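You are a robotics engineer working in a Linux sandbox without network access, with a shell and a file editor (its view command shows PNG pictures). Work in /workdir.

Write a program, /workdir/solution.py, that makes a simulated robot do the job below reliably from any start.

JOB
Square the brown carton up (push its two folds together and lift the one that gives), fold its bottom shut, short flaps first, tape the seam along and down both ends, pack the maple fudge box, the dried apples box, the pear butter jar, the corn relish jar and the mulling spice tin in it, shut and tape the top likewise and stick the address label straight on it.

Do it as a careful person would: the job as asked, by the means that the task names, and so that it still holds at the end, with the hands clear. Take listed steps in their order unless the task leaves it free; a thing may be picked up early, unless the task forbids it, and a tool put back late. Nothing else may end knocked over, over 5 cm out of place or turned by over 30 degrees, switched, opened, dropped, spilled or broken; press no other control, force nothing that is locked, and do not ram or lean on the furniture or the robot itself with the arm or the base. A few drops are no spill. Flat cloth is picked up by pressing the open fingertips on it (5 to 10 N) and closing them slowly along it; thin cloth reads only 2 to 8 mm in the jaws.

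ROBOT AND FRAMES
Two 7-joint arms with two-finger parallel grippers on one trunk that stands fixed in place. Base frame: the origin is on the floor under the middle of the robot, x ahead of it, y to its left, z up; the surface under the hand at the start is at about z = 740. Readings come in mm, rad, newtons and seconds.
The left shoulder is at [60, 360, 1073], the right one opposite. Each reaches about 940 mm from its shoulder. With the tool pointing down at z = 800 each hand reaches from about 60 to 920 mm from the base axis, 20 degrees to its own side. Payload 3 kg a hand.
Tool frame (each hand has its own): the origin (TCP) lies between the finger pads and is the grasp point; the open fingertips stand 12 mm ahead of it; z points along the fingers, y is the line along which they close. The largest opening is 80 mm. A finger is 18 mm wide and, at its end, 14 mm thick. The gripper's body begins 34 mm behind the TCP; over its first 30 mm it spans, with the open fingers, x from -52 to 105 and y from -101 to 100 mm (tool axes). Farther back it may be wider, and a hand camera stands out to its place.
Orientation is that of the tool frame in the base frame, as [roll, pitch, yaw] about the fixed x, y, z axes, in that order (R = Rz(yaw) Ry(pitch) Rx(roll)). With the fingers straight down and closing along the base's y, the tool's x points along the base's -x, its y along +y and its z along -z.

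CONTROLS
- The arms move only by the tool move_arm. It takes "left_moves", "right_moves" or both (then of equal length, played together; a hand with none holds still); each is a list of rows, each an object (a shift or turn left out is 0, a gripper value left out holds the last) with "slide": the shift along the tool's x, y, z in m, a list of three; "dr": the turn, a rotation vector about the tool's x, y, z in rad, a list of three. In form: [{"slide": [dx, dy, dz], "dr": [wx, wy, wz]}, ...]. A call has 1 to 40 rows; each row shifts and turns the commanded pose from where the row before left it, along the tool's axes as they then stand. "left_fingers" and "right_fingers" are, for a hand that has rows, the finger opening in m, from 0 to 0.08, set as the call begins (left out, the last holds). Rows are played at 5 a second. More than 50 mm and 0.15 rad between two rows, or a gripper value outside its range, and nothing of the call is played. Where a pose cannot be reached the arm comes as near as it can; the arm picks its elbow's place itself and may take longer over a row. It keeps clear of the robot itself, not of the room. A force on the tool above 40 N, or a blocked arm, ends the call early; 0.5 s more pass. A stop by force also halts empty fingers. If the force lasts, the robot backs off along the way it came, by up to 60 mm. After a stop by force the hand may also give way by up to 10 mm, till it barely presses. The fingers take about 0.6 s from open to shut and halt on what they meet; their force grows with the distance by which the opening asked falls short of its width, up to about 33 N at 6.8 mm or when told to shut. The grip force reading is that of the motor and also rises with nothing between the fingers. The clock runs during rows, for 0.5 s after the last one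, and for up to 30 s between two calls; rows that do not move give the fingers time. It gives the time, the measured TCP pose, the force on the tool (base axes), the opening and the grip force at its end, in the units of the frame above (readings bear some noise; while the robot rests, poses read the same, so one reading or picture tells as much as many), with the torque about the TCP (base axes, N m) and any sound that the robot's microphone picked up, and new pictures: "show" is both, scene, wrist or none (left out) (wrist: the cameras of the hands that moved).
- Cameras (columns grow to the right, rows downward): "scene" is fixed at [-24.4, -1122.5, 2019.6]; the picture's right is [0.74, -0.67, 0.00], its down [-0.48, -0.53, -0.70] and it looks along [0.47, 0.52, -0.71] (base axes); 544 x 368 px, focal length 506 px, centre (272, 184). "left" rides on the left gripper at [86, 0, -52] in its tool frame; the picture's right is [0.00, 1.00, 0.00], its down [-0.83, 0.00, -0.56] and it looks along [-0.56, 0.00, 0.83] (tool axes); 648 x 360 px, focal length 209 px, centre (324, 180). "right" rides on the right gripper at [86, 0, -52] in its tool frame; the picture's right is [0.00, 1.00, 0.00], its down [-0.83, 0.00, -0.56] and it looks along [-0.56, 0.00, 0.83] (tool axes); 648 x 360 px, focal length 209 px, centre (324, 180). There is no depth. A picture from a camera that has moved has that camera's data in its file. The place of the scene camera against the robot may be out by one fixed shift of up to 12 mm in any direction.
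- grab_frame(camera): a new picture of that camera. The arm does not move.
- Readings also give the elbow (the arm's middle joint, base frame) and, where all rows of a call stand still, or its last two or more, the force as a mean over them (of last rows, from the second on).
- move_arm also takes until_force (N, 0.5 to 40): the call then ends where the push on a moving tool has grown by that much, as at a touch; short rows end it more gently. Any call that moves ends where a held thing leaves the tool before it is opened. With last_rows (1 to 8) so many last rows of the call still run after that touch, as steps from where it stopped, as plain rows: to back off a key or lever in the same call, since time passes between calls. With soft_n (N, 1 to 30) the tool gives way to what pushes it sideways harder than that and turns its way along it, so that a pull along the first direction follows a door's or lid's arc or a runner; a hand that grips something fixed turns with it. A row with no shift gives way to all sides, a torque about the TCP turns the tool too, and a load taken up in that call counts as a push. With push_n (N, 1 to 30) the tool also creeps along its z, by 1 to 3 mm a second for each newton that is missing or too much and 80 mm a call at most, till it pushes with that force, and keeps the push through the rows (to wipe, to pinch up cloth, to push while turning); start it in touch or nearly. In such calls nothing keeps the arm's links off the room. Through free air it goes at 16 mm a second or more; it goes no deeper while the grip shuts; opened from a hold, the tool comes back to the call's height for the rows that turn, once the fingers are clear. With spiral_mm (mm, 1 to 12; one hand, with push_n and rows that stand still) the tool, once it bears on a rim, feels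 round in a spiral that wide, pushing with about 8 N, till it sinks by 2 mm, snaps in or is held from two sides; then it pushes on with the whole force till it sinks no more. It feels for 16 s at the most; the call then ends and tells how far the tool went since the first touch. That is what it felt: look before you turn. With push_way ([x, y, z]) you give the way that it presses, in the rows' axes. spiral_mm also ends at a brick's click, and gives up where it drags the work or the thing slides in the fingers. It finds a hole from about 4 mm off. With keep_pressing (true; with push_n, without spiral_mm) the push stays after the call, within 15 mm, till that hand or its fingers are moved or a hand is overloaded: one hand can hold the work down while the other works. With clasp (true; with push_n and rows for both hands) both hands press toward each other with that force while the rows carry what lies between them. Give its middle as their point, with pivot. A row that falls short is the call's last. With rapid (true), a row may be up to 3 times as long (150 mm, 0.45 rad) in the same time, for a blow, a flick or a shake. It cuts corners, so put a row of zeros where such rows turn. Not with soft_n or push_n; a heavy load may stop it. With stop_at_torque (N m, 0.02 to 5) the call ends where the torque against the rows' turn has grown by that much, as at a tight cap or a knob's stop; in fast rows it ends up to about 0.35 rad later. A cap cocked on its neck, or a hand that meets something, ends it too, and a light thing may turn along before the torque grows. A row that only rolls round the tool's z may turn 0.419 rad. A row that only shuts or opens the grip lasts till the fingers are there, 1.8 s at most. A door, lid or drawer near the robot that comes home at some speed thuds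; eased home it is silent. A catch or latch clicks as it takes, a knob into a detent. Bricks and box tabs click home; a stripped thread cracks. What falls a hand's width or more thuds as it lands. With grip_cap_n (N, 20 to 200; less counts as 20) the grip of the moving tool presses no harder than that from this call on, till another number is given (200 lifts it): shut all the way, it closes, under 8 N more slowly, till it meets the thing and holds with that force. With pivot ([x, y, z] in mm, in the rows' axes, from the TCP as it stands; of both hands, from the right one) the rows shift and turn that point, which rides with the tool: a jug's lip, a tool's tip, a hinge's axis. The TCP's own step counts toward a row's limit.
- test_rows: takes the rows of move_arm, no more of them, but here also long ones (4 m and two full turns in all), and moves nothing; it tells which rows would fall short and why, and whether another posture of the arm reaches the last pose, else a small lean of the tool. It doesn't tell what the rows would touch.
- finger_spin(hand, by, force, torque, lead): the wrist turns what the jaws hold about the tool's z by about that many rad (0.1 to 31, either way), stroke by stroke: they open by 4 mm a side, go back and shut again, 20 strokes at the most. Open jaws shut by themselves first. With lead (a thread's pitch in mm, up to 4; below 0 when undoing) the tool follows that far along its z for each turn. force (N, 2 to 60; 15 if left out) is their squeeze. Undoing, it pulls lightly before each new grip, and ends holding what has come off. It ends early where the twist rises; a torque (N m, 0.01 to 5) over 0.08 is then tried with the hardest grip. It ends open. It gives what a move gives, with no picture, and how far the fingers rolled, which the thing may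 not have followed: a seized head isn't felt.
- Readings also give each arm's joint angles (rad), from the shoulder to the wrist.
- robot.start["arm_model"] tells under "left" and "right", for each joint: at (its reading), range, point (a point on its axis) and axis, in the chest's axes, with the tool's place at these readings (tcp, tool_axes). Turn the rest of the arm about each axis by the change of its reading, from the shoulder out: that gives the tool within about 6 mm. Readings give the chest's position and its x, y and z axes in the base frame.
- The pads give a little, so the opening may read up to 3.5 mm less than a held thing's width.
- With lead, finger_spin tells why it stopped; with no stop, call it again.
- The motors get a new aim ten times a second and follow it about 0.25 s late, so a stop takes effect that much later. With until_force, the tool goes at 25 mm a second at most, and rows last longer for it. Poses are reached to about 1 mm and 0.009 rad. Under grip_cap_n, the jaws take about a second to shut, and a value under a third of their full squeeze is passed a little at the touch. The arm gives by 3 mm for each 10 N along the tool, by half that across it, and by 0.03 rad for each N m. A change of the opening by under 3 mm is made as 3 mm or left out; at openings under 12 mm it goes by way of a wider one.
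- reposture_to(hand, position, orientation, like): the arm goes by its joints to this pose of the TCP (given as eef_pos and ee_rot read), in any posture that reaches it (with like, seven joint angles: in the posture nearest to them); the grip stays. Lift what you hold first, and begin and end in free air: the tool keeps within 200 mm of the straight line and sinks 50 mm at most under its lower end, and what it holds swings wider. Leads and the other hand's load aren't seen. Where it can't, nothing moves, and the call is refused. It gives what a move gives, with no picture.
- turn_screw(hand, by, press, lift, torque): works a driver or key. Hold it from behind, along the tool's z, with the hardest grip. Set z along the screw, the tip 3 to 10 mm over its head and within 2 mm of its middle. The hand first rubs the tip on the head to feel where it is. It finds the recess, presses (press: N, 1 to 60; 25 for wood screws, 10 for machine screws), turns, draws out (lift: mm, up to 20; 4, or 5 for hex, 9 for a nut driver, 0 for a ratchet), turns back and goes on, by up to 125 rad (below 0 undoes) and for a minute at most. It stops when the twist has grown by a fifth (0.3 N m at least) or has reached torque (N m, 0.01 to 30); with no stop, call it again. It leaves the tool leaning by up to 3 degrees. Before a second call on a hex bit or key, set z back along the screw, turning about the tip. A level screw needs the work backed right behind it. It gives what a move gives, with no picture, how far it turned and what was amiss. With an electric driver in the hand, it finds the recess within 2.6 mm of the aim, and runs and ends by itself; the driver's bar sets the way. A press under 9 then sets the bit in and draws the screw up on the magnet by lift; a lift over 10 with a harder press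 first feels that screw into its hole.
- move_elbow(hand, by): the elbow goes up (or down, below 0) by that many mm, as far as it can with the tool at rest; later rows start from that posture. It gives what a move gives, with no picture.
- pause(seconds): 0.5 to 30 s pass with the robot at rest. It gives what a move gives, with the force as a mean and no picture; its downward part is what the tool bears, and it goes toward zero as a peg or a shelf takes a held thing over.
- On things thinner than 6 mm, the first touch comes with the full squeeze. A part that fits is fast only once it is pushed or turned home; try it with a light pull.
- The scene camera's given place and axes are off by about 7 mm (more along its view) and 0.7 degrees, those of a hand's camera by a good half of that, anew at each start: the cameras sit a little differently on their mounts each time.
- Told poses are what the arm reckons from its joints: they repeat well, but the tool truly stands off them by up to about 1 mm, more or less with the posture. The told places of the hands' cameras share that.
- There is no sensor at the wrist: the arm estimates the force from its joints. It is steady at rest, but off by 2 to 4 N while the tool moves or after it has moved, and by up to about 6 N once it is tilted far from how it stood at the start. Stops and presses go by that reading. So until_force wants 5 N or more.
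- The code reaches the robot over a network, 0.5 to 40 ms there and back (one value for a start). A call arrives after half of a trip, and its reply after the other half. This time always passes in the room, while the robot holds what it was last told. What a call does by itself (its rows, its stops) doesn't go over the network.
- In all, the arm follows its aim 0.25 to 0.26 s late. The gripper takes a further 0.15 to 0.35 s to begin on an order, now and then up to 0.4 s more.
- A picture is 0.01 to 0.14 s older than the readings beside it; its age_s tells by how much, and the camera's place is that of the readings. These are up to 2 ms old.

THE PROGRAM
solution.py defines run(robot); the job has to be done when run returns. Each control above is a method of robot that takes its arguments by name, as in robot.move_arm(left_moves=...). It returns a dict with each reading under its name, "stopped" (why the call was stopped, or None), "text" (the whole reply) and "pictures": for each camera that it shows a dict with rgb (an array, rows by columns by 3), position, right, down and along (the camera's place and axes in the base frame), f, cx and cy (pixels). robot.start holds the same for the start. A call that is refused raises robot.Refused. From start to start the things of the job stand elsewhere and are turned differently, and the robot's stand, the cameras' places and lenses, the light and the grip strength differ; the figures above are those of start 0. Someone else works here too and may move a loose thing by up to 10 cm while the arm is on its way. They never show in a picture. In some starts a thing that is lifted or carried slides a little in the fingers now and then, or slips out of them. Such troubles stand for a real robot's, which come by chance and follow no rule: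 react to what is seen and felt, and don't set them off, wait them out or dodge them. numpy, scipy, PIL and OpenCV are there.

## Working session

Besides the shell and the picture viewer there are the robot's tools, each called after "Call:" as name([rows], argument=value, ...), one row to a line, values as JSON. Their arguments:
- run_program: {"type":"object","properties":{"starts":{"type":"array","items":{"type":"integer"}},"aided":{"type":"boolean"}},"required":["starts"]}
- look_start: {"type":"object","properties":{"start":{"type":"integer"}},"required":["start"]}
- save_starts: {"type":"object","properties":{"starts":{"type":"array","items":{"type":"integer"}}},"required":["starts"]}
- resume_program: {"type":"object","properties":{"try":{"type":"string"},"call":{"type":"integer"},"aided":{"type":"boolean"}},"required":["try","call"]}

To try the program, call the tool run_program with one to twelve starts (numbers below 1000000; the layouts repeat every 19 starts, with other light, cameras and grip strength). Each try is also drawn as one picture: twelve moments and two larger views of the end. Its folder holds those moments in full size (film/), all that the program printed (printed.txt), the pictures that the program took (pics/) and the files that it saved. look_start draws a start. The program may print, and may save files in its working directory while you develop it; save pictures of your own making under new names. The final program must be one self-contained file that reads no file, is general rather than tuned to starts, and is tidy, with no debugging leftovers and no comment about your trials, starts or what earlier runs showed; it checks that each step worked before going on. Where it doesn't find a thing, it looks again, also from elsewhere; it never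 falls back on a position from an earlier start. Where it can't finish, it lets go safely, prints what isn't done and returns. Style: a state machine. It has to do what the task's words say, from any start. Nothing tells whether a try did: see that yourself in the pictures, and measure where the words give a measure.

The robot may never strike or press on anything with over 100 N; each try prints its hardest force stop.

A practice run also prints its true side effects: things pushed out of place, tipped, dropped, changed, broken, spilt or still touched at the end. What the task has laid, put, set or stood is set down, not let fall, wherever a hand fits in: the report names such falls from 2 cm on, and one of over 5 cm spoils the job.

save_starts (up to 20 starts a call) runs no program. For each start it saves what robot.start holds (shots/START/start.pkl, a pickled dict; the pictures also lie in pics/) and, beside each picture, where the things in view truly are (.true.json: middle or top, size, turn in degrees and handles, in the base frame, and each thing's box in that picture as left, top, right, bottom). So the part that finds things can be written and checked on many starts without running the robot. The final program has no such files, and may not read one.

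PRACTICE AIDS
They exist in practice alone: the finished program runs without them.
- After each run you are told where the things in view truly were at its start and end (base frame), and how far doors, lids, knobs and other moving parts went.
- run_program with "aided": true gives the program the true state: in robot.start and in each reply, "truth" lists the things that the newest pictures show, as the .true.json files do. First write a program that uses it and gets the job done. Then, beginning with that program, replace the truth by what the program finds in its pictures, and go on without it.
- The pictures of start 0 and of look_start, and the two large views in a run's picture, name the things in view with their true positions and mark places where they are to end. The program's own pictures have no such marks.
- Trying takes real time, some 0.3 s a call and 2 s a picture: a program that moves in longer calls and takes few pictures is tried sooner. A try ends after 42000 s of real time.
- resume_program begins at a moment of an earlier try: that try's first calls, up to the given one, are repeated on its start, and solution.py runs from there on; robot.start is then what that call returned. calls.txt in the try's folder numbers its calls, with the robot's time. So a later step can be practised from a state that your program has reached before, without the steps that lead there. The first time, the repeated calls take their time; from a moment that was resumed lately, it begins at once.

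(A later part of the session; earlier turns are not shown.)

Call:
run_program(starts=[9,15,12], aided=true)

```text
start 9: the program ran to its end; ended at 259 s after 119 calls; force stops 1, the hardest at 49 N; side effects: parcel left bottom is still touched; parcel right bottom is still touched; parcel front bottom is still touched; picture: runs/058_start9/film.png
truly, at the start (base frame, mm): brown carton middle [727.0, -182.0, 742.0], turned -106.0 degrees; maple fudge box middle [707.0, 4.0, 758.0], turned 53.0 degrees; brown carton inside top [680.0, -169.0, 818.0], turned -106.0 degrees; dried apples box middle [704.0, 121.0, 762.0], turned 91.0 degrees; pear butter jar middle [726.0, 271.0, 763.0], turned 123.0 degrees; corn relish jar middle [620.0, 98.0, 763.0], turned -109.0 degrees; mulling spice tin middle [610.0, 195.0, 760.0], turned 166.0 degrees; address label middle [881.0, 99.0, 815.0], turned -112.0 degrees; brown carton back bottom flap middle [596.0, -301.0, 751.0], turned to 0.0 degrees (shut 90.0, open 0.0); brown carton back wall middle [687.0, -327.0, 751.0], turned to 178.0 degrees (shut 90.0, open 0.0); brown carton front bottom flap middle [637.0, -157.0, 742.0], turned to 0.0 degrees (shut 90.0, open 0.0); brown carton back top flap middle [777.0, -352.0, 751.0], turned to 0.0 degrees (shut 90.0, open 0.0); brown carton left bottom flap middle [649.0, -129.0, 748.0], turned to 0.0 degrees (shut 90.0, open 0.0); brown carton left wall middle [735.0, -153.0, 748.0], turned to 2.0 degrees (shut 90.0, open 0.0); label feeder middle [905.0, 89.0, 777.0], turned -112.0 degrees; brown carton front top flap middle [818.0, -208.0, 742.0], turned to 0.0 degrees (shut 90.0, open 0.0)
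truly, at the end (base frame, mm): brown carton middle [630.0, -123.0, 871.0], turned -16.0 degrees; brown carton inside top [651.0, -49.0, 921.0], turned -16.0 degrees; brown carton front bottom flap middle [635.0, -103.0, 959.0], turned to 32.7 degrees (shut 90.0, open 0.0); brown carton back bottom flap middle [679.0, 23.0, 965.0], turned to -0.9 degrees (shut 90.0, open 0.0); brown carton left bottom flap middle [588.0, -33.0, 922.0], turned to 91.6 degrees (shut 90.0, open 0.0); brown carton right bottom flap middle [720.0, -68.0, 922.0], turned to 91.3 degrees (shut 90.0, open 0.0); brown carton back wall middle [678.0, 23.0, 871.0], turned to 92.6 degrees (shut 90.0, open 0.0); brown carton left wall middle [551.0, -20.0, 871.0], turned to 87.4 degrees (shut 90.0, open 0.0); brown carton back top flap middle [678.0, 20.0, 778.0], turned to 3.8 degrees (shut 90.0, open 0.0); brown carton left top flap middle [551.0, -20.0, 781.0], turned to 0.0 degrees (shut 90.0, open 0.0); brown carton front top flap middle [630.0, -123.0, 778.0], turned to -0.5 degrees (shut 90.0, open 0.0); brown carton right top flap middle [757.0, -80.0, 781.0], turned to -0.0 degrees (shut 90.0, open 0.0); label feeder middle [905.0, 89.0, 777.0], turned -112.0 degrees
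truly, parts that move: brown carton back bottom flap turns from 90 (shut) to 0 (open) degrees: 0 at the start, -0.9 to 0 on the way, -0.9 at the end; brown carton back wall turns from 90 (shut) to 0 (open) degrees: 178 at the start, 90.3 to 178 on the way, 92.6 at the end; brown carton front bottom flap turns from 90 (shut) to 0 (open) degrees: 0 at the start, -3.4 to 32.7 on the way, 32.7 at the end; brown carton back top flap turns from 90 (shut) to 0 (open) degrees: 0 at the start, 0 to 3.8 on the way, 3.8 at the end; brown carton left bottom flap turns from 90 (shut) to 0 (open) degrees: 0 at the start, 0 to 111.4 on the way, 91.6 at the end; brown carton left wall turns from 90 (shut) to 0 (open) degrees: 2 at the start, 2 to 89.7 on the way, 87.4 at the end; brown carton front top flap turns from 90 (shut) to 0 (open) degrees: 0 at the start, -0.5 to 0.5 on the way, -0.5 at the end; brown carton left top flap turns from 90 (shut) to 0 (open) degrees: 0 at the start, 0 to 0 on the way, 0 at the end
long flaps: a move was cut short: stopped in row 23 (right hand): the force on the tool passed its limit at 49 N (the readings are from after the stop); the commanded pose is now the measured one
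Not done: fold the bottom shut; tape the bottom; pack the goods; fold the top shut; tape the top; stick the label on
ended after give_up #119 t=259

start 15: the program ran to its end; ended at 301 s after 136 calls; force stops 1, the hardest at 46 N; side effects: parcel left bottom is still touched; parcel right bottom is still touched; parcel front bottom is still touched; picture: runs/058_start15/film.png
truly, at the start (base frame, mm): brown carton middle [700.0, -202.0, 742.0], turned -105.0 degrees; maple fudge box middle [879.0, -28.0, 758.0], turned 4.0 degrees; brown carton inside top [652.0, -189.0, 818.0], turned -105.0 degrees; dried apples box middle [697.0, 152.0, 762.0], turned 17.0 degrees; pear butter jar middle [778.0, -34.0, 763.0], turned 6.0 degrees; corn relish jar middle [718.0, 60.0, 763.0], turned -10.0 degrees; mulling spice tin middle [582.0, 203.0, 760.0], turned 22.0 degrees; address label middle [833.0, 78.0, 815.0], turned -91.0 degrees; brown carton back bottom flap middle [571.0, -322.0, 751.0], turned to 0.0 degrees (shut 90.0, open 0.0); brown carton right bottom flap middle [567.0, -352.0, 744.0], turned to -0.0 degrees (shut 90.0, open 0.0); brown carton front bottom flap middle [610.0, -178.0, 742.0], turned to 0.0 degrees (shut 90.0, open 0.0); brown carton left bottom flap middle [621.0, -150.0, 748.0], turned to 0.0 degrees (shut 90.0, open 0.0); brown carton back wall middle [661.0, -347.0, 751.0], turned to 178.0 degrees (shut 90.0, open 0.0); brown carton right wall middle [654.0, -376.0, 744.0], turned to 2.0 degrees (shut 90.0, open 0.0); brown carton left wall middle [708.0, -173.0, 748.0], turned to 2.0 degrees (shut 90.0, open 0.0); brown carton back top flap middle [752.0, -371.0, 751.0], turned to 0.0 degrees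 (shut 90.0, open 0.0)
truly, at the end (base frame, mm): brown carton middle [620.0, -182.0, 871.0], turned -16.0 degrees; brown carton inside top [641.0, -108.0, 921.0], turned -16.0 degrees; mulling spice tin middle [582.0, 203.0, 760.0], turned 22.0 degrees; address label middle [833.0, 78.0, 815.0], turned -91.0 degrees; brown carton front bottom flap middle [624.0, -167.0, 962.0], turned to 22.9 degrees (shut 90.0, open 0.0); brown carton left bottom flap middle [578.0, -91.0, 922.0], turned to 91.5 degrees (shut 90.0, open 0.0); brown carton back bottom flap middle [669.0, -36.0, 965.0], turned to -0.8 degrees (shut 90.0, open 0.0); brown carton right bottom flap middle [711.0, -127.0, 922.0], turned to 91.6 degrees (shut 90.0, open 0.0); brown carton back wall middle [669.0, -36.0, 871.0], turned to 92.6 degrees (shut 90.0, open 0.0); brown carton back top flap middle [668.0, -40.0, 778.0], turned to 5.9 degrees (shut 90.0, open 0.0); brown carton left top flap middle [542.0, -79.0, 781.0], turned to 0.0 degrees (shut 90.0, open 0.0); brown carton front top flap middle [620.0, -183.0, 778.0], turned to -1.3 degrees (shut 90.0, open 0.0); brown carton right top flap middle [747.0, -139.0, 781.0], turned to -0.0 degrees (shut 90.0, open 0.0); label feeder middle [859.0, 78.0, 777.0], turned -91.0 degrees
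truly, parts that move: brown carton back bottom flap turns from 90 (shut) to 0 (open) degrees: 0 at the start, -0.8 to 0 on the way, -0.8 at the end; brown carton right bottom flap turns from 90 (shut) to 0 (open) degrees: -0 at the start, -0 to 114 on the way, 91.6 at the end; brown carton front bottom flap turns from 90 (shut) to 0 (open) degrees: 0 at the start, -3.4 to 22.9 on the way, 22.9 at the end; brown carton left bottom flap turns from 90 (shut) to 0 (open) degrees: 0 at the start, 0 to 111.5 on the way, 91.5 at the end; brown carton back wall turns from 90 (shut) to 0 (open) degrees: 178 at the start, 90.2 to 178 on the way, 92.6 at the end; brown carton right wall turns from 90 (shut) to 0 (open) degrees: 2 at the start, 2 to 89.8 on the way, 87.4 at the end; brown carton left wall turns from 90 (shut) to 0 (open) degrees: 2 at the start, 2 to 89.8 on the way, 87.4 at the end; brown carton back top flap turns from 90 (shut) to 0 (open) degrees: 0 at the start, 0 to 5.9 on the way, 5.9 at the end
long flaps: a move was cut short: stopped in row 23 (right hand): the force on the tool passed its limit at 46 N (the readings are from after the stop); the commanded pose is now the measured one
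Not done: fold the bottom shut; tape the bottom; pack the goods; fold the top shut; tape the top; stick the label on
ended after give_up #136 t=301

start 12: the program ran to its end; ended at 57 s after 26 calls; force stops 0; side effects: parcel spice is still touched; picture: runs/058_start12/film.png
truly, at the start (base frame, mm): brown carton middle [712.0, -207.0, 742.0], turned -82.0 degrees; maple fudge box middle [730.0, 4.0, 758.0], turned -95.0 degrees; brown carton inside top [663.0, -214.0, 818.0], turned -82.0 degrees; dried apples box middle [736.0, 147.0, 762.0], turned -103.0 degrees; pear butter jar middle [646.0, 13.0, 763.0], turned -96.0 degrees; corn relish jar middle [887.0, -32.0, 763.0], turned 77.0 degrees; mulling spice tin middle [593.0, 145.0, 760.0], turned -41.0 degrees; address label middle [860.0, 97.0, 815.0], turned -60.0 degrees; brown carton left bottom flap middle [619.0, -190.0, 748.0], turned to 0.0 degrees (shut 90.0, open 0.0); brown carton front bottom flap middle [619.0, -220.0, 742.0], turned to 0.0 degrees (shut 90.0, open 0.0); brown carton back bottom flap middle [641.0, -368.0, 751.0], turned to 0.0 degrees (shut 90.0, open 0.0); brown carton left wall middle [708.0, -177.0, 748.0], turned to 2.0 degrees (shut 90.0, open 0.0); label feeder middle [883.0, 110.0, 777.0], turned -60.0 degrees; brown carton back wall middle [733.0, -355.0, 751.0], turned to 178.0 degrees (shut 90.0, open 0.0); brown carton left top flap middle [797.0, -164.0, 748.0], turned to 0.0 degrees (shut 90.0, open 0.0); brown carton front top flap middle [805.0, -193.0, 742.0], turned to 0.0 degrees (shut 90.0, open 0.0)
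truly, at the end (base frame, mm): maple fudge box middle [730.0, 4.0, 758.0], turned -95.0 degrees; brown carton inside top [663.0, -214.0, 818.0], turned -82.0 degrees; dried apples box middle [692.0, 250.0, 762.0], turned -107.0 degrees; pear butter jar middle [646.0, 13.0, 763.0], turned -96.0 degrees; corn relish jar middle [887.0, -32.0, 763.0], turned 77.0 degrees; mulling spice tin middle [594.0, 146.0, 760.0], turned -41.0 degrees; address label middle [860.0, 97.0, 815.0], turned -60.0 degrees; label feeder middle [883.0, 110.0, 777.0], turned -60.0 degrees; brown carton left bottom flap middle [619.0, -190.0, 748.0], turned to 0.0 degrees (shut 90.0, open 0.0); brown carton left wall middle [708.0, -177.0, 748.0], turned to 2.0 degrees (shut 90.0, open 0.0); brown carton back bottom flap middle [641.0, -368.0, 751.0], turned to 0.0 degrees (shut 90.0, open 0.0); brown carton front bottom flap middle [619.0, -220.0, 742.0], turned to 0.0 degrees (shut 90.0, open 0.0); brown carton left top flap middle [797.0, -164.0, 748.0], turned to 0.0 degrees (shut 90.0, open 0.0); brown carton back wall middle [733.0, -355.0, 751.0], turned to 178.0 degrees (shut 90.0, open 0.0); brown carton front top flap middle [805.0, -193.0, 742.0], turned to 0.0 degrees (shut 90.0, open 0.0); red tape gun middle [804.0, -558.0, 769.0], turned 26.0 degrees
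truly, parts that move: brown carton left bottom flap turns from 90 (shut) to 0 (open) degrees: 0 at the start, 0 to 0 on the way, 0 at the end; brown carton front bottom flap turns from 90 (shut) to 0 (open) degrees: 0 at the start, 0 to 0 on the way, 0 at the end; brown carton back bottom flap turns from 90 (shut) to 0 (open) degrees: 0 at the start, 0 to 0 on the way, 0 at the end; brown carton left wall turns from 90 (shut) to 0 (open) degrees: 2 at the start, 2 to 2 on the way, 2 at the end; brown carton back wall turns from 90 (shut) to 0 (open) degrees: 178 at the start, 178 to 178 on the way, 178 at the end; brown carton left top flap turns from 90 (shut) to 0 (open) degrees: 0 at the start, 0 to 0 on the way, 0 at the end; brown carton front top flap turns from 90 (shut) to 0 (open) degrees: 0 at the start, 0 to 0 on the way, 0 at the end; brown carton back top flap turns from 90 (shut) to 0 (open) degrees: 0 at the start, 0 to 0 on the way, 0 at the end
clear: the mulling spice tin is not in the jaws
Not done: square the carton up; fold the bottom shut; tape the bottom; pack the goods; fold the top shut; tape the top; stick the label on
ended after give_up #26 t=57
```

```bash
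cd /workdir; grep -v '^  #' runs/058_start9/log.txt | grep -v '^   (' | cut -c1-190; echo; tail -8 runs/058_start9/log.txt | cut -c1-200; echo; grep '>' runs/058_start15/log.txt | head -14| cut -c1-220; tail -7 runs/058_start12/log.txt | cut -c1-200
```

```text
== survey #0 t=0
 > edges 539.0 449.0 sites [ 636. -125.] [636. -70.] label [58.4  0.6 75. ] yaw+90 tilt0 flat [-1.1 -2.9  2. ] yaw-0 tilt0 gun [ 0.7 -3.9 29. ] yaw+2 tilt0 [ 0.9  0.2 1 [-0.6  0.5 2 [ 0.1  1
== clear #9 t=10
 >#13 see_good dried [703.5 118.9] true [-2.1  0.6 22. ] yaw+0 tilt0 sc0.77 0.4s
 >#22 see_good dried [631.6 267.5] true [-2.8  0.6 22. ] yaw+0 tilt0 sc0.80 0.3s
== clear #22 t=48
 >#24 see_good corn  [602.8  49.8] true [-2.8 -2.8 23. ] yaw+71 tilt0 sc0.64 0.3s
== clear #24 t=52
 >#26 see_good corn  [592.8  24.9] true [-0.8  2.1 23. ] yaw+70 tilt0 sc0.69 0.3s
== clear #26 t=54
 >#28 see_good corn  [592.8  25.3] true [-0.8  1.7 23. ] yaw+70 tilt0 sc0.67 0.3s
 >#37 see_good corn  [701.5 207. ] true [-2.4  0.9 23. ] yaw-71 tilt0 sc0.65 0.3s
== clear #37 t=71
 >#39 see_good maple [705.8   1.5] true [ 2.7  0.5 18. ] yaw-0 tilt0 sc0.77 0.4s
 >#48 see_good maple [810.6 240.1] true [-2.2  0.8 18. ] yaw-0 tilt0 sc0.76 0.3s
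== clear #48 t=90
== drag #48 t=90
 >#52 see_flat [ 729.8 -183.4] -105.6 true [-0.6 -3.1  2. ] yaw-0 tilt0 kw178 lw2 sc0.48 0.9s
 >#54 see_flat [ 728.9 -183.4] -105.5 true [-0.8 -2.2  2. ] yaw-1 tilt0 kw178 lw2 sc0.40 0.9s
== drag #58 t=109
 >#60 see_flat [ 640.1 -126.2] -90.6 true [-1.2 -2.1  2. ] yaw-0 tilt0 kw178 lw2 sc0.49 0.9s
== square #60 t=110
 >#63 see_flat [ 639.2 -126.7] -90.4 true [-1.6 -1.2  2. ] yaw-1 tilt0 kw178 lw2 rw2 sc0.52 2.0s
 >#71 see_lying [ 632.7 -121.7] -90.1 true [-1.7  2.3  2. ] yaw+0 tilt0 kw155 lw24 rw24 sc0.39 3.7s
== stand #71 t=143
 >#74 see_lying [ 634.2 -120.9] -90.4 true - kw155 lw24 rw24 sc0.50 2.1s
 >#80 see_lying [ 636. -104.] -90.1 true - kw108 lw71 rw71 sc0.42 2.1s
== bottom_short #88 t=190
 >#91 see_carton [640.2 -82.9] 123.2 sk69 [0 0 0 0] true [ 27.9  70.4 131. ] yaw-0 tilt90 fb1 kw110 lw69 rw69 sc0.40 5.1s
 >#94 see_carton [640.7 -81.7] 123.2 sk69 [0 0 0 0] true [ 27.2  71.4 131. ] yaw-0 tilt90 fb1 kw110 lw69 rw69 sc0.58 2.5s
 >#100 see_carton [638.6 -82.2] 124.4 sk88 [ 0 56  0 59] true [  2.8  76.3 131. ] yaw-0 tilt90 fb1 kw92 lb56 lw87 rb57 rw87 sc0.42 3.9s
== turn #100 t=216
 >#105 see_carton [639.1 -82.2] 124.9 sk88 [ 0 56  0 59] true [  3.7  76.7 131. ] yaw-1 tilt90 fb1 ft0 kw92 lb56 lw87 rb57 rw87 sc0.50 2.6s
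 >#113 see_carton [636.  -71.4] 162.8 sk88 [ 0 56  0 59] true [  3.6  76.1 131. ] yaw+0 tilt90 fb0 kb0 kw93 lb55 lw86 rb56 rw86 sc0.46 2.5s
== turn #113 t=243
== long_flaps #113 t=243
 >#116 see_carton [634.8 -72. ] 163.2 sk88 [ 0 56  0 59] true [  3.2  75.2 131. ] yaw-0 tilt90 fb0 kb0 kt0 kw93 lb55 lw86 rb56 rw86 sc0.51 2.3s
== give_up #119 t=259

  #114 t=248 L[ 648  -31 1050] e[-0.5  0.6  0.1] F[0.3 0.6 1.5] w80.1 R[ 597 -293 1039] e[ 0.6 -0.2  1.2] F[-0.8  0.2 -1. ] w70.0 
 >#116 see_carton [634.8 -72. ] 163.2 sk88 [ 0 56  0 59] true [  3.2  75.2 131. ] yaw-0 tilt90 fb0 kb0 kt0 kw93 lb55 lw86 rb56 rw86 sc0.51 2.3s
  #117 t=252 L[647 -32 996] e[0.3 0.  1. ] F[ 2.2 -0.2  0.6] w80.1 R[ 628 -192  979] e[ 0.3 -0.8 -0.1] F[-1.9  0.  -1.1] w70.0 
  #118 t=254 L[647 -32 936] e[ 0.5 -0.3  2.9] F[0.5 0.7 6.2] w79.6 
  #119 t=259 R[ 653 -124  966] e[ 4.5  0.1 31.6] F[-3.6 -2.4  5.5] w70.0 stopped in row 23 (right hand): the force on the tool passed its limit at 49 N (the readings are from after the stop); the comm
   (22 s)
== give_up #119 t=259
   (0 s)

 > edges 539.0 451.0 sites [ 636. -125.] [ 626. -135.] label [58.1 -0.7 75. ] yaw-90 tilt0 flat [ 0.2 -1.8  2. ] yaw-0 tilt0 gun [ 1.2 -5.3 29. ] yaw+2 tilt0 [-0.5 -0.2 1 [ 0.6 -1.  2 [-0.8 -0.4 2 [ 0.2  0.  2 [ 0.1 -0.6
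 >#13 see_good corn  [717.4  59.6] true [ 0.6  0.4 23. ] yaw-10 tilt0 sc0.50 0.3s
 >#22 see_good corn  [726.1 223.8] true [ 0.5  1.  23. ] yaw+15 tilt0 sc0.67 0.3s
 >#24 see_good pear  [779.6 -33.6] true [-1.6 -0.4 23. ] yaw+6 tilt0 sc0.74 0.3s
 >#33 see_good pear  [643.  261.4] true [ 0.   1.1 23. ] yaw-11 tilt0 sc0.71 0.3s
 >#37 see_good maple [880.8 -27. ] true [-1.8 -0.9 18. ] yaw+0 tilt0 sc0.79 0.3s
 >#41 see_good maple [836.1 -51.1] true [-1.2 -0.8 18. ] yaw+0 tilt0 sc0.78 0.3s
 >#43 see_good maple [835.4 -51.5] true [-0.4 -0.5 18. ] yaw+0 tilt0 sc0.78 0.4s
 >#52 see_good maple [655.9  -2.4] true [ 0.1 -0.6 18. ] yaw+0 tilt0 sc0.79 0.3s
 >#56 see_good maple [655.6  -3.2] true [ 0.4  0.2 18. ] yaw+0 tilt0 sc0.78 0.4s
 >#65 see_good maple [822.6 203.7] true [ 0.2  1.5 18. ] yaw+1 tilt0 sc0.81 0.3s
 >#69 see_flat [ 702.6 -202.7] -105.0 true [-0.  -2.6  2. ] yaw-0 tilt0 kw178 lw2 rw2 sc0.52 0.9s
 >#71 see_flat [ 702.5 -202.2] -105.0 true [ 0.4 -2.5  2. ] yaw-0 tilt0 kw178 lw2 rw2 sc0.47 1.0s
 >#77 see_flat [ 637.6 -125. ] -90.1 true [ 0.  -1.6  2. ] yaw+0 tilt0 kw178 lw2 rw2 sc0.51 1.0s
  #23 t=52 L[594 148 820] e[-1.2  0.9  0.2] F[-0.4 -2.2  1. ] w69.1 
 >#24 see_good mulli [593.9 145.2] true [-0.9 -0.2 20. ] yaw-41 tilt0 sc0.62 0.3s
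  #25 t=55 L[594 145 770] e[ 0.4 -0.2  0. ] F[-0.8 -1.5  0.9] w69.1 
  #26 t=57 L[594 145 770] e[ 0.5 -0.2  0.1] F[-0.7 -1.7  0.8] w45.9 
   (11 s)
== give_up #26 t=57
   (0 s)
```

```bash
cd /workdir; ls; wc -l src/*; cat mk.sh
```

```text
base0.py
dev.py
e0.py
e1.py
e2.py
e3.py
e4.py
e5.py
e6.py
ex.py
fake.py
lay.py
mk.sh
off.py
offline.py
old
pics
plan_test.py
runs
shots
solution.py
src
start0
strip.py
v
vis.py
vw.py
  160 src/10_geom.py
  322 src/30_vision.py
  278 src/40_things.py
  173 src/45_body.py
  214 src/50_plan.py
  307 src/60_skills.py
  475 src/70_job.py
   98 src/dbg.py
 2027 total
#!/bin/bash
# mk.sh [stop states, comma separated | -] [checkpoint file | -] [extra file]
cd /workdir; cat src/[0-9]*.py src/dbg.py > solution.py
[ -n "$1" ] && [ "$1" != "-" ] && echo "STOP_AT = '$1'.split(',')" >> solution.py
if [ -n "$2" ] && [ "$2" != "-" ]; then f=$(ls $2 | head -1); n=$(basename $f | cut -d_ -f2); echo "CHECKPOINT = ($n, '$(base64 -w0 $f)')" >> solution.py; echo "resume $(basename $(dirname $f)) call $n"; fi
[ -n "$3" ] && cat $3 >> solution.py
python3 -c "import ast;ast.parse(open('solution.py').read())"
```

```bash
cd /workdir; cat src/70_job.py
```

```text
# ---------------------------------------------------------------- the job

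ENDS = {LEFT: NEAR_END, RIGHT: FAR_END}
SIDES = {LEFT: LEFT_SIDE, RIGHT: RIGHT_SIDE}
STEPS = ("square the carton up", "fold the bottom shut", "tape the bottom", "pack the goods",
         "fold the top shut", "tape the top", "stick the label on")


def nip(frame, along, height, pitch=40.0):
    """The pose with the fingertips at the edge of a sheet that runs along the x of a frame."""
    s, c = sin_cos(pitch)
    return tips_at(frame.at(along, 0, height), axes(frame.R[:, 0] * c - EZ * s, frame.R[:, 1]))


def clasp(frame, height, rolled, dip, gap):
    """The poses of two hands whose fingertips are a gap away from the long walls."""
    across = frame.R[:, 1]
    reach = HALF_WIDE + BOARD + gap + 9 * abs(sin_cos(dip)[0])
    return {hand: tips_at(frame.at(0, side * reach, height),
                          turn(across, -rolled) @ down(yaw_of(-side * across), 90 - dip))
            for hand, side in ((LEFT, -1), (RIGHT, 1))}


class Job(Skills):
    """The state machine: each state does one step, checks it and gives the name of the next."""

    def __init__(self, robot):
        super().__init__(robot)
        self.state = "survey"
        self.troubles = collections.Counter()
        self.visits = collections.Counter()
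        self.done = set()
        self.shots, self.tools = [], []
        self.opened = 0.0

    def step(self):
        state = self.state
        self.visits[state] += 1
        try:
            require(self.visits[state] <= 30, "the step does not come to an end")
            self.state = getattr(self, state)()
        except (Trouble, self.body.robot.Refused) as trouble:
            print("%s: %s" % (state.replace("_", " "), trouble))
            self.troubles[state] += 1
            self.state = "give_up"

    def give_up(self):
        print("Not done: " + "; ".join(step for step in STEPS if step not in self.done))

    # ---- making room

    def survey(self):
        """Looks at the table, from one more place each time, and plans where the work is done."""
        seen = len(self.shots) // 2
        for station in STATIONS[seen:max(3, seen + 1)]:
            self.shots += self.visit(station)
            self.tools += [(self.body.pose(hand), self.body.width(hand)) for hand in HANDS]
        require(self.eyes.calibrate(self.shots, self.tools), "the cameras do not see the finger pads")
        views = [self.eyes.develop(shot) for shot in self.shots]
        front, left = find_table_edges(views)
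        area = front, 950, -500, left
        label, flat = find_label(views, area), find_flat_carton(views, area)
        gun = find_gun(views, (front, 950, -900, -300))
        require(label and flat and gun, "the label, the carton or the tape gun is not in sight")
        taken, goods = feeder_solids(label) + gun_solids(gun), the_goods()
        for good in goods:
            good.frame = find_good(views, good, area, taken)
            require(good.frame, "the %s is not in sight" % good.name)
            taken += good.solids(good.frame)
        self.layout = Layout(self.body, (front, left), label, gun, flat, goods)
        self.shots = []
        return "clear"

    def clear(self):
        """Moves one good out of the way, till all stand where they can be packed from."""
        goods = [good for good in self.layout.goods if not self.layout.is_ready(good)]
        if not goods:
            return "drag"
        self.make_ready(sorted(goods, key=lambda good: -good.frame.p[1]))
        return "clear"

    def drag(self):
        """Draws the flat carton to where its near flaps stand out over the table's edge."""
        layout, body = self.layout, self.body

        def palm(frame, height):
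            return tips_at(frame.at(110, 0, height), down(frame.yaw + 90))

        self.stand_by(LEFT)
        self.travel({RIGHT: palm(layout.flat, 160)}, fingers={RIGHT: 80})
        self.see_flat(self.eyes.look(RIGHT))
        off = layout.flat_site.inv() @ layout.flat
        if abs(off.p[0]) < 12 and abs(off.p[1]) < 5 and abs(off.yaw) < 3:
            return "square"
        body.go(RIGHT, palm(layout.flat, 70))
        if self.see_flat(self.eyes.look(RIGHT)):
            require(body.go(RIGHT, palm(layout.flat, 22), step=10, until_force=12), "the fingers met something")
            body.go(RIGHT, palm(layout.flat, 5), step=4)
            path = drag_path(layout.flat, layout.flat_site, layout.obstacles())
            body.go(RIGHT, *(palm(frame, 5) for frame in path), step=12, swing=3)
            layout.flat = layout.flat_site
            body.go(RIGHT, palm(layout.flat, 50), step=15)
        return "drag"

    # ---- squaring up

    def at_fold(self, hand, x, height, tilt=0.0):
        """The pose with the fingertips against a fold of the lying carton."""
        flat = self.layout.flat
        return tips_at(flat.at(x, 0, height), down(flat.yaw + (180 if hand == RIGHT else 0), tilt), edge=-9)

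    def lifting_fold(self, opened, inward=0.0):
        """The pose that has the right fold raised by an angle."""
        s, c = sin_cos(opened)
        radius = np.interp(opened, (80, 100), (150, 140))
        lower = np.interp(opened, (80, 100), (7, -3))
        return self.at_fold(RIGHT, HALF_LONG - inward + radius * c + BOARD * s, radius * s - lower)

    def square(self):
        """Pushes the two folds together and lifts the right one, which gives."""
        body = self.body

        def push(keys, **options):
            return body.follow({LEFT: [self.at_fold(LEFT, *left) for left, _ in keys],
                                RIGHT: [self.at_fold(RIGHT, *right) for _, right in keys]}, **options)

        def arc(angles):
            tilts = [min(28, angle / 2) for angle in angles]
            inward = np.interp(angles, (18, 30, 45), (12, 7, 5))
            body.follow({LEFT: [self.at_fold(LEFT, -110, 1 + 9 * tilt / 28, tilt) for tilt in tilts],
                         RIGHT: [self.lifting_fold(*key) for key in zip(angles, inward)]}, step=12, swing=4)

        self.travel({LEFT: self.at_fold(LEFT, -122, 70), RIGHT: self.at_fold(RIGHT, 272, 70)},
                    fingers=dict.fromkeys(HANDS, 60))
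        if not self.see_flat(self.eyes.look(*HANDS)):
            return "drag"
        require(push([((-122, 70), (272, 70)), ((-120, 6), (270, 6))], step=10, until_force=12),
                "the fingers met something beside the carton")
        push([((-112, 3, -1), (260, 2, 2)), ((-108, -2, -1), (254, 2, 2)), ((-108, -2, -1), (224, 2, 2))], step=2)
        require(body.force(RIGHT) @ self.layout.flat.R[:, 0] > 12, "the folds are not between the hands")
        push([((-108, 0.3 * tilt - 2, tilt), (224, height, -tilt)) for height, tilt in
              ((2, 0), (6, 0), (10, 1), (15, 2), (20, 3), (25, 4), (30, 6), (40, 9))], step=2, swing=1)
        arc(np.arange(21, 76, 3))
        arc(np.arange(72, 23, -3))
        push([((-125, 12, 10), (262, 58, 0)), ((-135, 140, 0), (280, 140, 0))], step=15)
        self.opened = self.see_lying(self.eyes.look(*HANDS), np.arange(2, 50, 6))
        require(self.opened > 14, "the carton has not opened")
        return "stand"

    def stand(self):
        """Holds the carton by a flap, bends it past square so that it stays open, and stands it up."""
        layout, body = self.layout, self.body

        def pinch(inside):
            flat = layout.flat
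            return Pose(flat.at(35, inside - LONG_HINGE - FLAP, 2), axes(flat.R[:, 1], -flat.R[:, 0]))

        body.go(LEFT, body.aim[LEFT].raised(900), pinch(-60).raised(900), pinch(-45), opening=28)
        body.settle(LEFT)
        before = layout.flat
        self.opened = self.see_lying(self.eyes.look(*HANDS), self.opened + np.array([-4, 0, 4]))
        require(pinch(10 + TIP).p[0] < layout.front - 2, "the flap does not stand out over the table's edge")
        require(body.go(LEFT, pinch(-25), pinch(10), step=8, until_force=10), "the fingers met the flap's edge")
        require(2 < body.grip(LEFT, 0) < 6, "the flap is not in the jaws")
        outward = layout.flat.R[:, 0]
        first = self.lifting_fold(self.opened).moved(outward * 15)
        body.go(RIGHT, first.moved(outward * 15 + EZ * 60), first, step=20, opening=60)
        angles = [*np.arange(self.opened, 135, 5), *np.arange(135, 64, -5)]
        body.go(RIGHT, *map(self.lifting_fold, angles), step=15)
        body.go(RIGHT, body.aim[RIGHT].moved(outward * 50), body.aim[RIGHT].moved(outward * 130 + EZ * 80))
        self.opened = self.see_lying(self.eyes.look(RIGHT), np.arange(45, 100, 6))
        require(self.opened > 60, "the carton does not stay open")
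        self.stand_by(RIGHT)

        grip, hinge = body.aim[LEFT], -outward
        body.shift(LEFT, EZ * 80, step=12)
        body.go(LEFT, *(Pose(grip.p + shift, turn(hinge, angle) @ grip.R)
                        for shift, angle in (((16, 30, 208), 45), ((36, 50, 288), 90))), step=15, swing=4)
        site = level(*layout.work_site.p, FIRST_YAW)
        self.carton = Carton(site, self.opened)

        def hanging(height, lean):
            return Pose(site.at(-17, 74, height), turn(site.R[:, 0], lean) @ down(FIRST_YAW + 178))

        body.go(LEFT, hanging(285, 3), step=15, swing=5)
        require(body.width(LEFT) > 2, "the carton has slipped out")
        body.go(LEFT, hanging(258, 3), hanging(251, 0), step=4, until_force=8)
        body.grip(LEFT, 30)
        body.go(LEFT, hanging(330, 0))
        return "bottom_short"

    # ---- shutting

    def bottom_short(self):
        """Pushes both short flaps down at once, which also brings the carton square."""
        carton, body = self.carton, self.body

        def pushing(inside, height, tilt=55):
            return {hand: tips_at(carton.on_flap(end, 0, height, face=0) + heading(carton.inward(end)) * inside,
                                  down(carton.inward(end), tilt), inset=8) for hand, end in ENDS.items()}

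        self.watch(skews=range(-4, 5))
        if not self.approach(pushing(-60, 110, 20), dict.fromkeys(HANDS, 40)):
            return "bottom_short"
        body.together([pushing(-60, 110, 20), pushing(-40, 55)], step=20)
        body.together([pushing(*key) for key in ((-10, 55), (10, 53), (22, 46), (24, 30), (24, 15), (24, 0))], step=8)
        body.together([pushing(24, 30), pushing(-30, 70), pushing(-60, 130, 20)], step=20)
        carton.skew, carton.upper = 88, [0, 55, 0, 55]
        self.watch(dict.fromkeys(ENDS.values(), (0, 90)), range(-2, 3))
        require(min(carton.upper[end] for end in ENDS.values()) > 40, "a short flap has not stayed down")
        require(abs(carton.skew - 90) < 8, "the carton is not square")
        self.done.add("square the carton up")
        return "turn"

    def turn(self):
        """Turns the carton so that its seam points at the robot."""
        if within(self.carton.frame, self.layout.work_site, 14, 5):
            return "long_flaps"
        self.carry_by_flap(RIGHT_SIDE, self.layout.work_site)
        self.watch()
        return "turn"

    def long_flaps(self):
        """Folds the long flaps over the short ones, and leaves the left hand on them."""
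        carton, body = self.carton, self.body
        folded_out = carton.upper[RIGHT_SIDE] < -30

        def over_short_flaps(height):
            return tips_at(carton.over(0, -42, height), down(carton.frame.yaw + 90))

        def right_flap(keys):
            return [self.on_flap(RIGHT_SIDE, *key, -28) for key in keys]

        def hook(angle, radius):
            finger = carton.frame.R[:, 1] * (40 + np.clip(angle / 3, 0, 4))
            return tips_at(carton.on_flap(LEFT_SIDE, angle, radius, 62) + finger,
                           down(carton.inward(NEAR_END), 28), edge=9)

        if not self.approach({LEFT: over_short_flaps(110), RIGHT: right_flap([(-50, 170, 40)])[0]},
                             {LEFT: 80, RIGHT: 70}):
            return "long_flaps"
        way_in = [(-95, 120, 55), (-98, 58, 60)] if folded_out else [(-30, 100, 65), (-22, 64, 75)]
        body.follow({LEFT: [over_short_flaps(110), over_short_flaps(55)], RIGHT: right_flap(way_in)}, step=30)
        body.go(LEFT, over_short_flaps(-7), step=8)
        keys = [(-75, 56, 62), (-50, 58, 68), (-25, 62, 74)] if folded_out else []
        keys += [(0, 66, 78), (15, 64, 78), (30, 62, 78), (45, 58, 78), (62, 52, 82), (78, 46, 86), (94, 42, 89)]
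        body.go(RIGHT, *right_flap(keys), step=6)
        body.go(LEFT, over_short_flaps(60), over_short_flaps(120), step=20)
        if folded_out:
            def left_flap(keys):
                return [self.on_flap(LEFT_SIDE, *key, 20) for key in keys]

            body.go(LEFT, *left_flap([(-40, 170, 20), (-95, 120, 50), (-98, 58, 55)]), step=30)
            body.go(LEFT, *left_flap([(angle, 56, 55) for angle in (-75, -50, -25, 0, 25)] + [(50, 52, 55)]), step=8)
            body.go(LEFT, *left_flap([(0, 80, 50), (-10, 130, 30)]), step=30)
        body.go(LEFT, hook(-8, 125), hook(-20, 66), step=30)
        body.go(LEFT, *(hook(*key) for key in ((0, 64), (20, 60), (45, 52), (70, 44), (92, 40))), step=6)
        across = carton.frame.R[:, 1]
        body.go(RIGHT, *(body.aim[RIGHT].moved(EZ * 8 + across * out) for out in (3, 73)), step=30)
        body.shift(LEFT, EZ * -7, step=4)
        carton.upper = list(SHUT)
        body.travel({RIGHT: self.watch_pose(RIGHT)}, TABLE + carton.top + 100, fingers={RIGHT: 80})
        self.see_carton(self.eyes.look(*HANDS), dict.fromkeys(SIDES.values(), (-30, 93)))
        require(min(carton.upper) > 78, "a long flap is not down")
        carton.upper = list(SHUT)
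        self.done.add("fold the top shut" if carton.lower == SHUT else "fold the bottom shut")
        return "tape"

    def tape(self):
        """Runs the tape up the far end, along the seam and down the near end."""
        carton, body = self.carton, self.body
        seam, across, _ = carton.frame.R.T

        def holding(y, height):
            return tips_at(carton.over(30, y, height), down(carton.inward(LEFT_SIDE), 55), edge=9)

        self.stand_by(RIGHT)
        self.take_gun()
        self.roll((-165, 40, -10), (-140, -52, -22), step=16, swing=4)
        body.settle(RIGHT)
        self.gun_sits_well()
        far, _ = self.bear_on((-117, -52), -22, (1, 0), 4.5)
        self.roll((far, -50, -22), (far, -4, -22), (far, 9, -22), (far + 6, 16, -18), (far + 16, 16, -10))
        self.gun_sits_well()
        _, high = self.bear_on((far + 16, 9), -10, (0, -1), 3.3)
        self.roll((far + 110, high, -10), step=5)

        body.shift(LEFT, EZ * 35 + seam * 20, step=8)
        body.settle(LEFT)
        body.shift(LEFT, seam * 20 - across * 140, opening=20)
        body.go(LEFT, holding(-110, 40), holding(-62, 12), step=30)
        body.go(LEFT, holding(-62, -5), step=4)

        self.gun_sits_well()
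        near = far + 236.5
        self.roll((near - 80, high, 0), (near - 40, high, 12), (near - 16, high + 1, 22), (near - 3, high + 1, 30),
                  (near + 7, 2, 40), (near + 8, -8, 50), (near + 5, -15, 55))
        near, _ = self.bear_on((near - 4, -16), 55, (-1, 0), 3.5)
        self.roll((near, -56, 55))
        for lean in (44, 39, 35, 31, 27):
            self.roll((near + (44 - lean) * 0.3, -56, lean), swing=2)
            if body.heard("snap"):
                break
        else:
            raise Trouble("the tape has not been cut")
        self.roll((150, -56, lean), step=5)
        self.roll((200, 0, 30), step=12)
        body.shift(LEFT, EZ * 40, step=8)
        self.stand_by(LEFT)
        self.roll((180, 100, 20), (0, 100, 0), (-150, 100, 0), step=25, swing=6)
        self.return_gun()
        self.stand_by(RIGHT)
        self.watch()
        self.done.add("tape the top" if carton.lower == SHUT else "tape the bottom")
        return "label" if carton.lower == SHUT else "flip"

    def flip(self):
        """Takes the carton between the fingertips of both hands and rolls it over."""
        carton, body = self.carton, self.body
        low, dip, squeeze = 104.0, 16.0, -4.0
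        high = carton.top - BOARD / 2 - low
        if not self.approach(clasp(carton.frame, 250, 0, 55, 70), dict.fromkeys(HANDS, 80)):
            return "flip"
        start, goal = carton.frame, self.layout.work_site
        body.together([clasp(start, 190, 0, 35, 45), clasp(start, low + 30, 0, dip + 4, 20),
                       clasp(start, low, 0, dip, 12)], step=15)
        body.settle(*HANDS)
        body.together([clasp(start, low, 0, dip, squeeze)], step=4)
        body.together([clasp(start, low + 40, 0, dip, squeeze)], step=6)
        body.together([clasp(start.toward(goal, min(1, rolled / 60)),
                             np.interp(rolled, (0, 40, 100, 180), (low + 40, 190, 180, high + 40)),
                             rolled, np.interp(rolled, (0, 90), (dip, -dip)), squeeze)
                       for rolled in range(10, 181, 10)], step=12, swing=4)
        body.together([clasp(goal, high, 180, -dip, squeeze)], step=6)
        body.together([clasp(goal, high, 180, -dip, 10)], step=4)
        carton.frame, carton.upper, carton.lower = goal, list(STRAIGHT), SHUT
        body.together([clasp(goal, 150, 180, -25, 50), clasp(goal, 300, 180, -55, 110)])
        self.stand_by(*HANDS)
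        self.watch()
        return "fold_out"

    def fold_out(self):
        """Bends the long flaps outward, so that a hand fits into the carton."""
        carton, body = self.carton, self.body

        def spreading(angle, radius):
            edge = np.interp(angle, (-100, -50), (-9, 9))
            return {hand: tips_at(carton.on_flap(side, angle, radius, face=-1), down(carton.inward(side), 15), edge)
                    for hand, side in SIDES.items()}

        if not self.approach(spreading(6, 115), dict.fromkeys(HANDS, 60)):
            return "fold_out"
        body.together([spreading(6, 115), spreading(8, 60)], step=15)
        body.together([spreading(*key) for key in ((0, 60), (-20, 58), (-45, 55), (-70, 52), (-90, 50),
                                                   (-105, 48), (-120, 46), (-135, 45), (-155, 45))], step=6)
        body.together([spreading(*key) for key in ((-120, 50), (-90, 55), (-60, 70), (-50, 130))], step=10)
        carton.upper = [-78, 0, -78, 0]
        self.watch(dict.fromkeys(SIDES.values(), (-110, 10)))
        require(max(carton.upper[side] for side in SIDES.values()) < -62, "a long flap has not stayed out")
        return "pack"

    def pack(self):
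        """Puts the next good into the carton."""
        carton, body = self.carton, self.body
        good = next((good for good in self.layout.goods if not good.packed), None)
        if good is None:
            self.done.add("pack the goods")
            return "top_short"
        grasp = self.layout.packing_grasp(good, self.carton_room())
        if grasp is None:
            self.make_ready([good])
            return "pack"
        if not self.take(LEFT, good, grasp):
            return "pack"
        x, y, pitch = SLOTS[good.name]
        end = FAR_END if x > 0 else NEAR_END
        lowest = 82 + abs(pitch) / 4

        def over_slot(height):
            outward = np.interp(height, (lowest, lowest + 14), (0, 6)) if good.round else 0
            pose = grasp_pose(good, carton.frame @ Pose((x, y - outward, 0)), grasp._replace(yaw=carton.inward(end)))
            return pose.raised(TABLE + height)

        body.shift(LEFT, EZ * 25, step=8)
        self.travel({LEFT: over_slot(self.free_height - TABLE), RIGHT: self.watch_pose(RIGHT)}, step=25)
        self.still_holds(LEFT)
        self.see_carton(self.eyes.look(RIGHT))
        body.go(LEFT, over_slot(self.free_height - TABLE), over_slot(175), step=20)
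        require(body.go(LEFT, over_slot(lowest + 14), over_slot(lowest), step=5, until_force=8)
                or body.pose(LEFT).p[2] < TABLE + lowest + 6, "the %s does not go in" % good.name)
        self.still_holds(LEFT)
        body.grip(LEFT, good.width + 4, grip_cap_n=200)
        del self.held[LEFT]
        good.packed = True
        body.go(LEFT, body.aim[LEFT].raised(TABLE + 125), step=10)
        body.go(LEFT, body.aim[LEFT].raised(self.free_height))
        self.eyes.look(LEFT)
        return "pack"

    def top_short(self):
        """Folds the short flaps down from above, so far that they stay low."""
        carton, body = self.carton, self.body

        def pushing(angle, radius):
            return {LEFT: self.on_flap(NEAR_END, angle, radius, 12),
                    RIGHT: self.on_flap(FAR_END, angle, radius, np.interp(angle, (-15, 20), (-4, 4)))}

        self.watch(dict.fromkeys(SIDES.values(), (-110, -40)))
        if not self.approach(pushing(-10, 115), dict.fromkeys(HANDS, 50)):
            return "top_short"
        body.together([pushing(-10, 115), pushing(-14, 60)], step=15)
        body.together([pushing(*key) for key in ((0, 58), (20, 56), (45, 50), (70, 42), (90, 34),
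                                                 (105, 30), (120, 30))], step=6)
        body.together([pushing(*key) for key in ((90, 28), (40, 40), (-10, 80), (-15, 130))], step=15)
        carton.upper[FAR_END] = carton.upper[NEAR_END] = 55
        self.watch(dict.fromkeys(ENDS.values(), (0, 90)))
        require(min(carton.upper[end] for end in ENDS.values()) > 35, "a short flap has not stayed down")
        return "long_flaps"

    # ---- the label

    def label(self):
        """Peels the label off its feeder, lays it along the seam and wipes it down."""
        layout, carton, body = self.layout, self.carton, self.body
        lane = hand_solids(20, nip(layout.label, -8, LABEL_HIGH + 18)) + hand_solids(20, nip(layout.label, 11, LABEL_HIGH))
        if clearance(lane, self.carton_room()) < 10:
            sites = (level(layout.front + 110, y, TABLE, 180) for y in range(-100, -400, -15))
            self.draw_by_top(next(site for site in sites if clearance(lane, carton.solids(site)) > 28))
            self.watch()
            return "label"
        self.stand_by(RIGHT)
        self.travel({LEFT: nip(layout.label, -50, LABEL_HIGH + 90, 45)}, fingers={LEFT: 20})
        sheet = layout.label.moved(EZ * LABEL_HIGH)
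        body.go(LEFT, nip(sheet, -20, 45), step=20)
        body.go(LEFT, nip(sheet, -8, 18), nip(sheet, 11, 0), step=5)
        body.grip(LEFT, 0)
        peeled = [nip(sheet, 23 + run - (11 + run) / 2, (11 + run) * 0.866) for run in (30, 60, 95)]
        body.go(LEFT, *peeled, nip(sheet, 40, 130), step=4)
        place = carton.frame @ level(LABEL_LONG / 2, -28, carton.top, 180)
        body.go(LEFT, nip(sheet, 40, 160), nip(place, 42, 120), step=20, swing=4)
        body.settle(LEFT)
        body.go(LEFT, *(nip(place, *key) for key in ((42, 70), (38, 60), (28, 45), (20, 28), (15, 18))), step=4)
        body.grip(LEFT, 8)
        body.go(LEFT, nip(place, -10, 20), step=4)
        body.go(LEFT, nip(place, -40, 60), step=8)
        return "wipe"

    def wipe(self):
        """Presses the label down from its middle to both ends."""
        carton, body = self.carton, self.body

        def finger(x, height):
            return tips_at(carton.over(x, -28, height), down(carton.inward(NEAR_END), 30), edge=9)

        body.go(LEFT, finger(60, 70), finger(0, 25), opening=0)
        for opening in (0, 26, 48):
            body.grip(LEFT, opening)
            for end in (-1, 1):
                body.go(LEFT, finger(0, 8), finger(0, -3), finger(end * 60, -3), step=5)
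                body.go(LEFT, finger(end * 60, 14), finger(0, 14), step=20)
        body.go(LEFT, finger(0, 80))
        self.watch()
        self.done.add("stick the label on")
        return "finish"

    def finish(self):
        self.stand_by(*HANDS)


def run(robot):
    job = Job(robot)
    while job.state:
        job.step()
```

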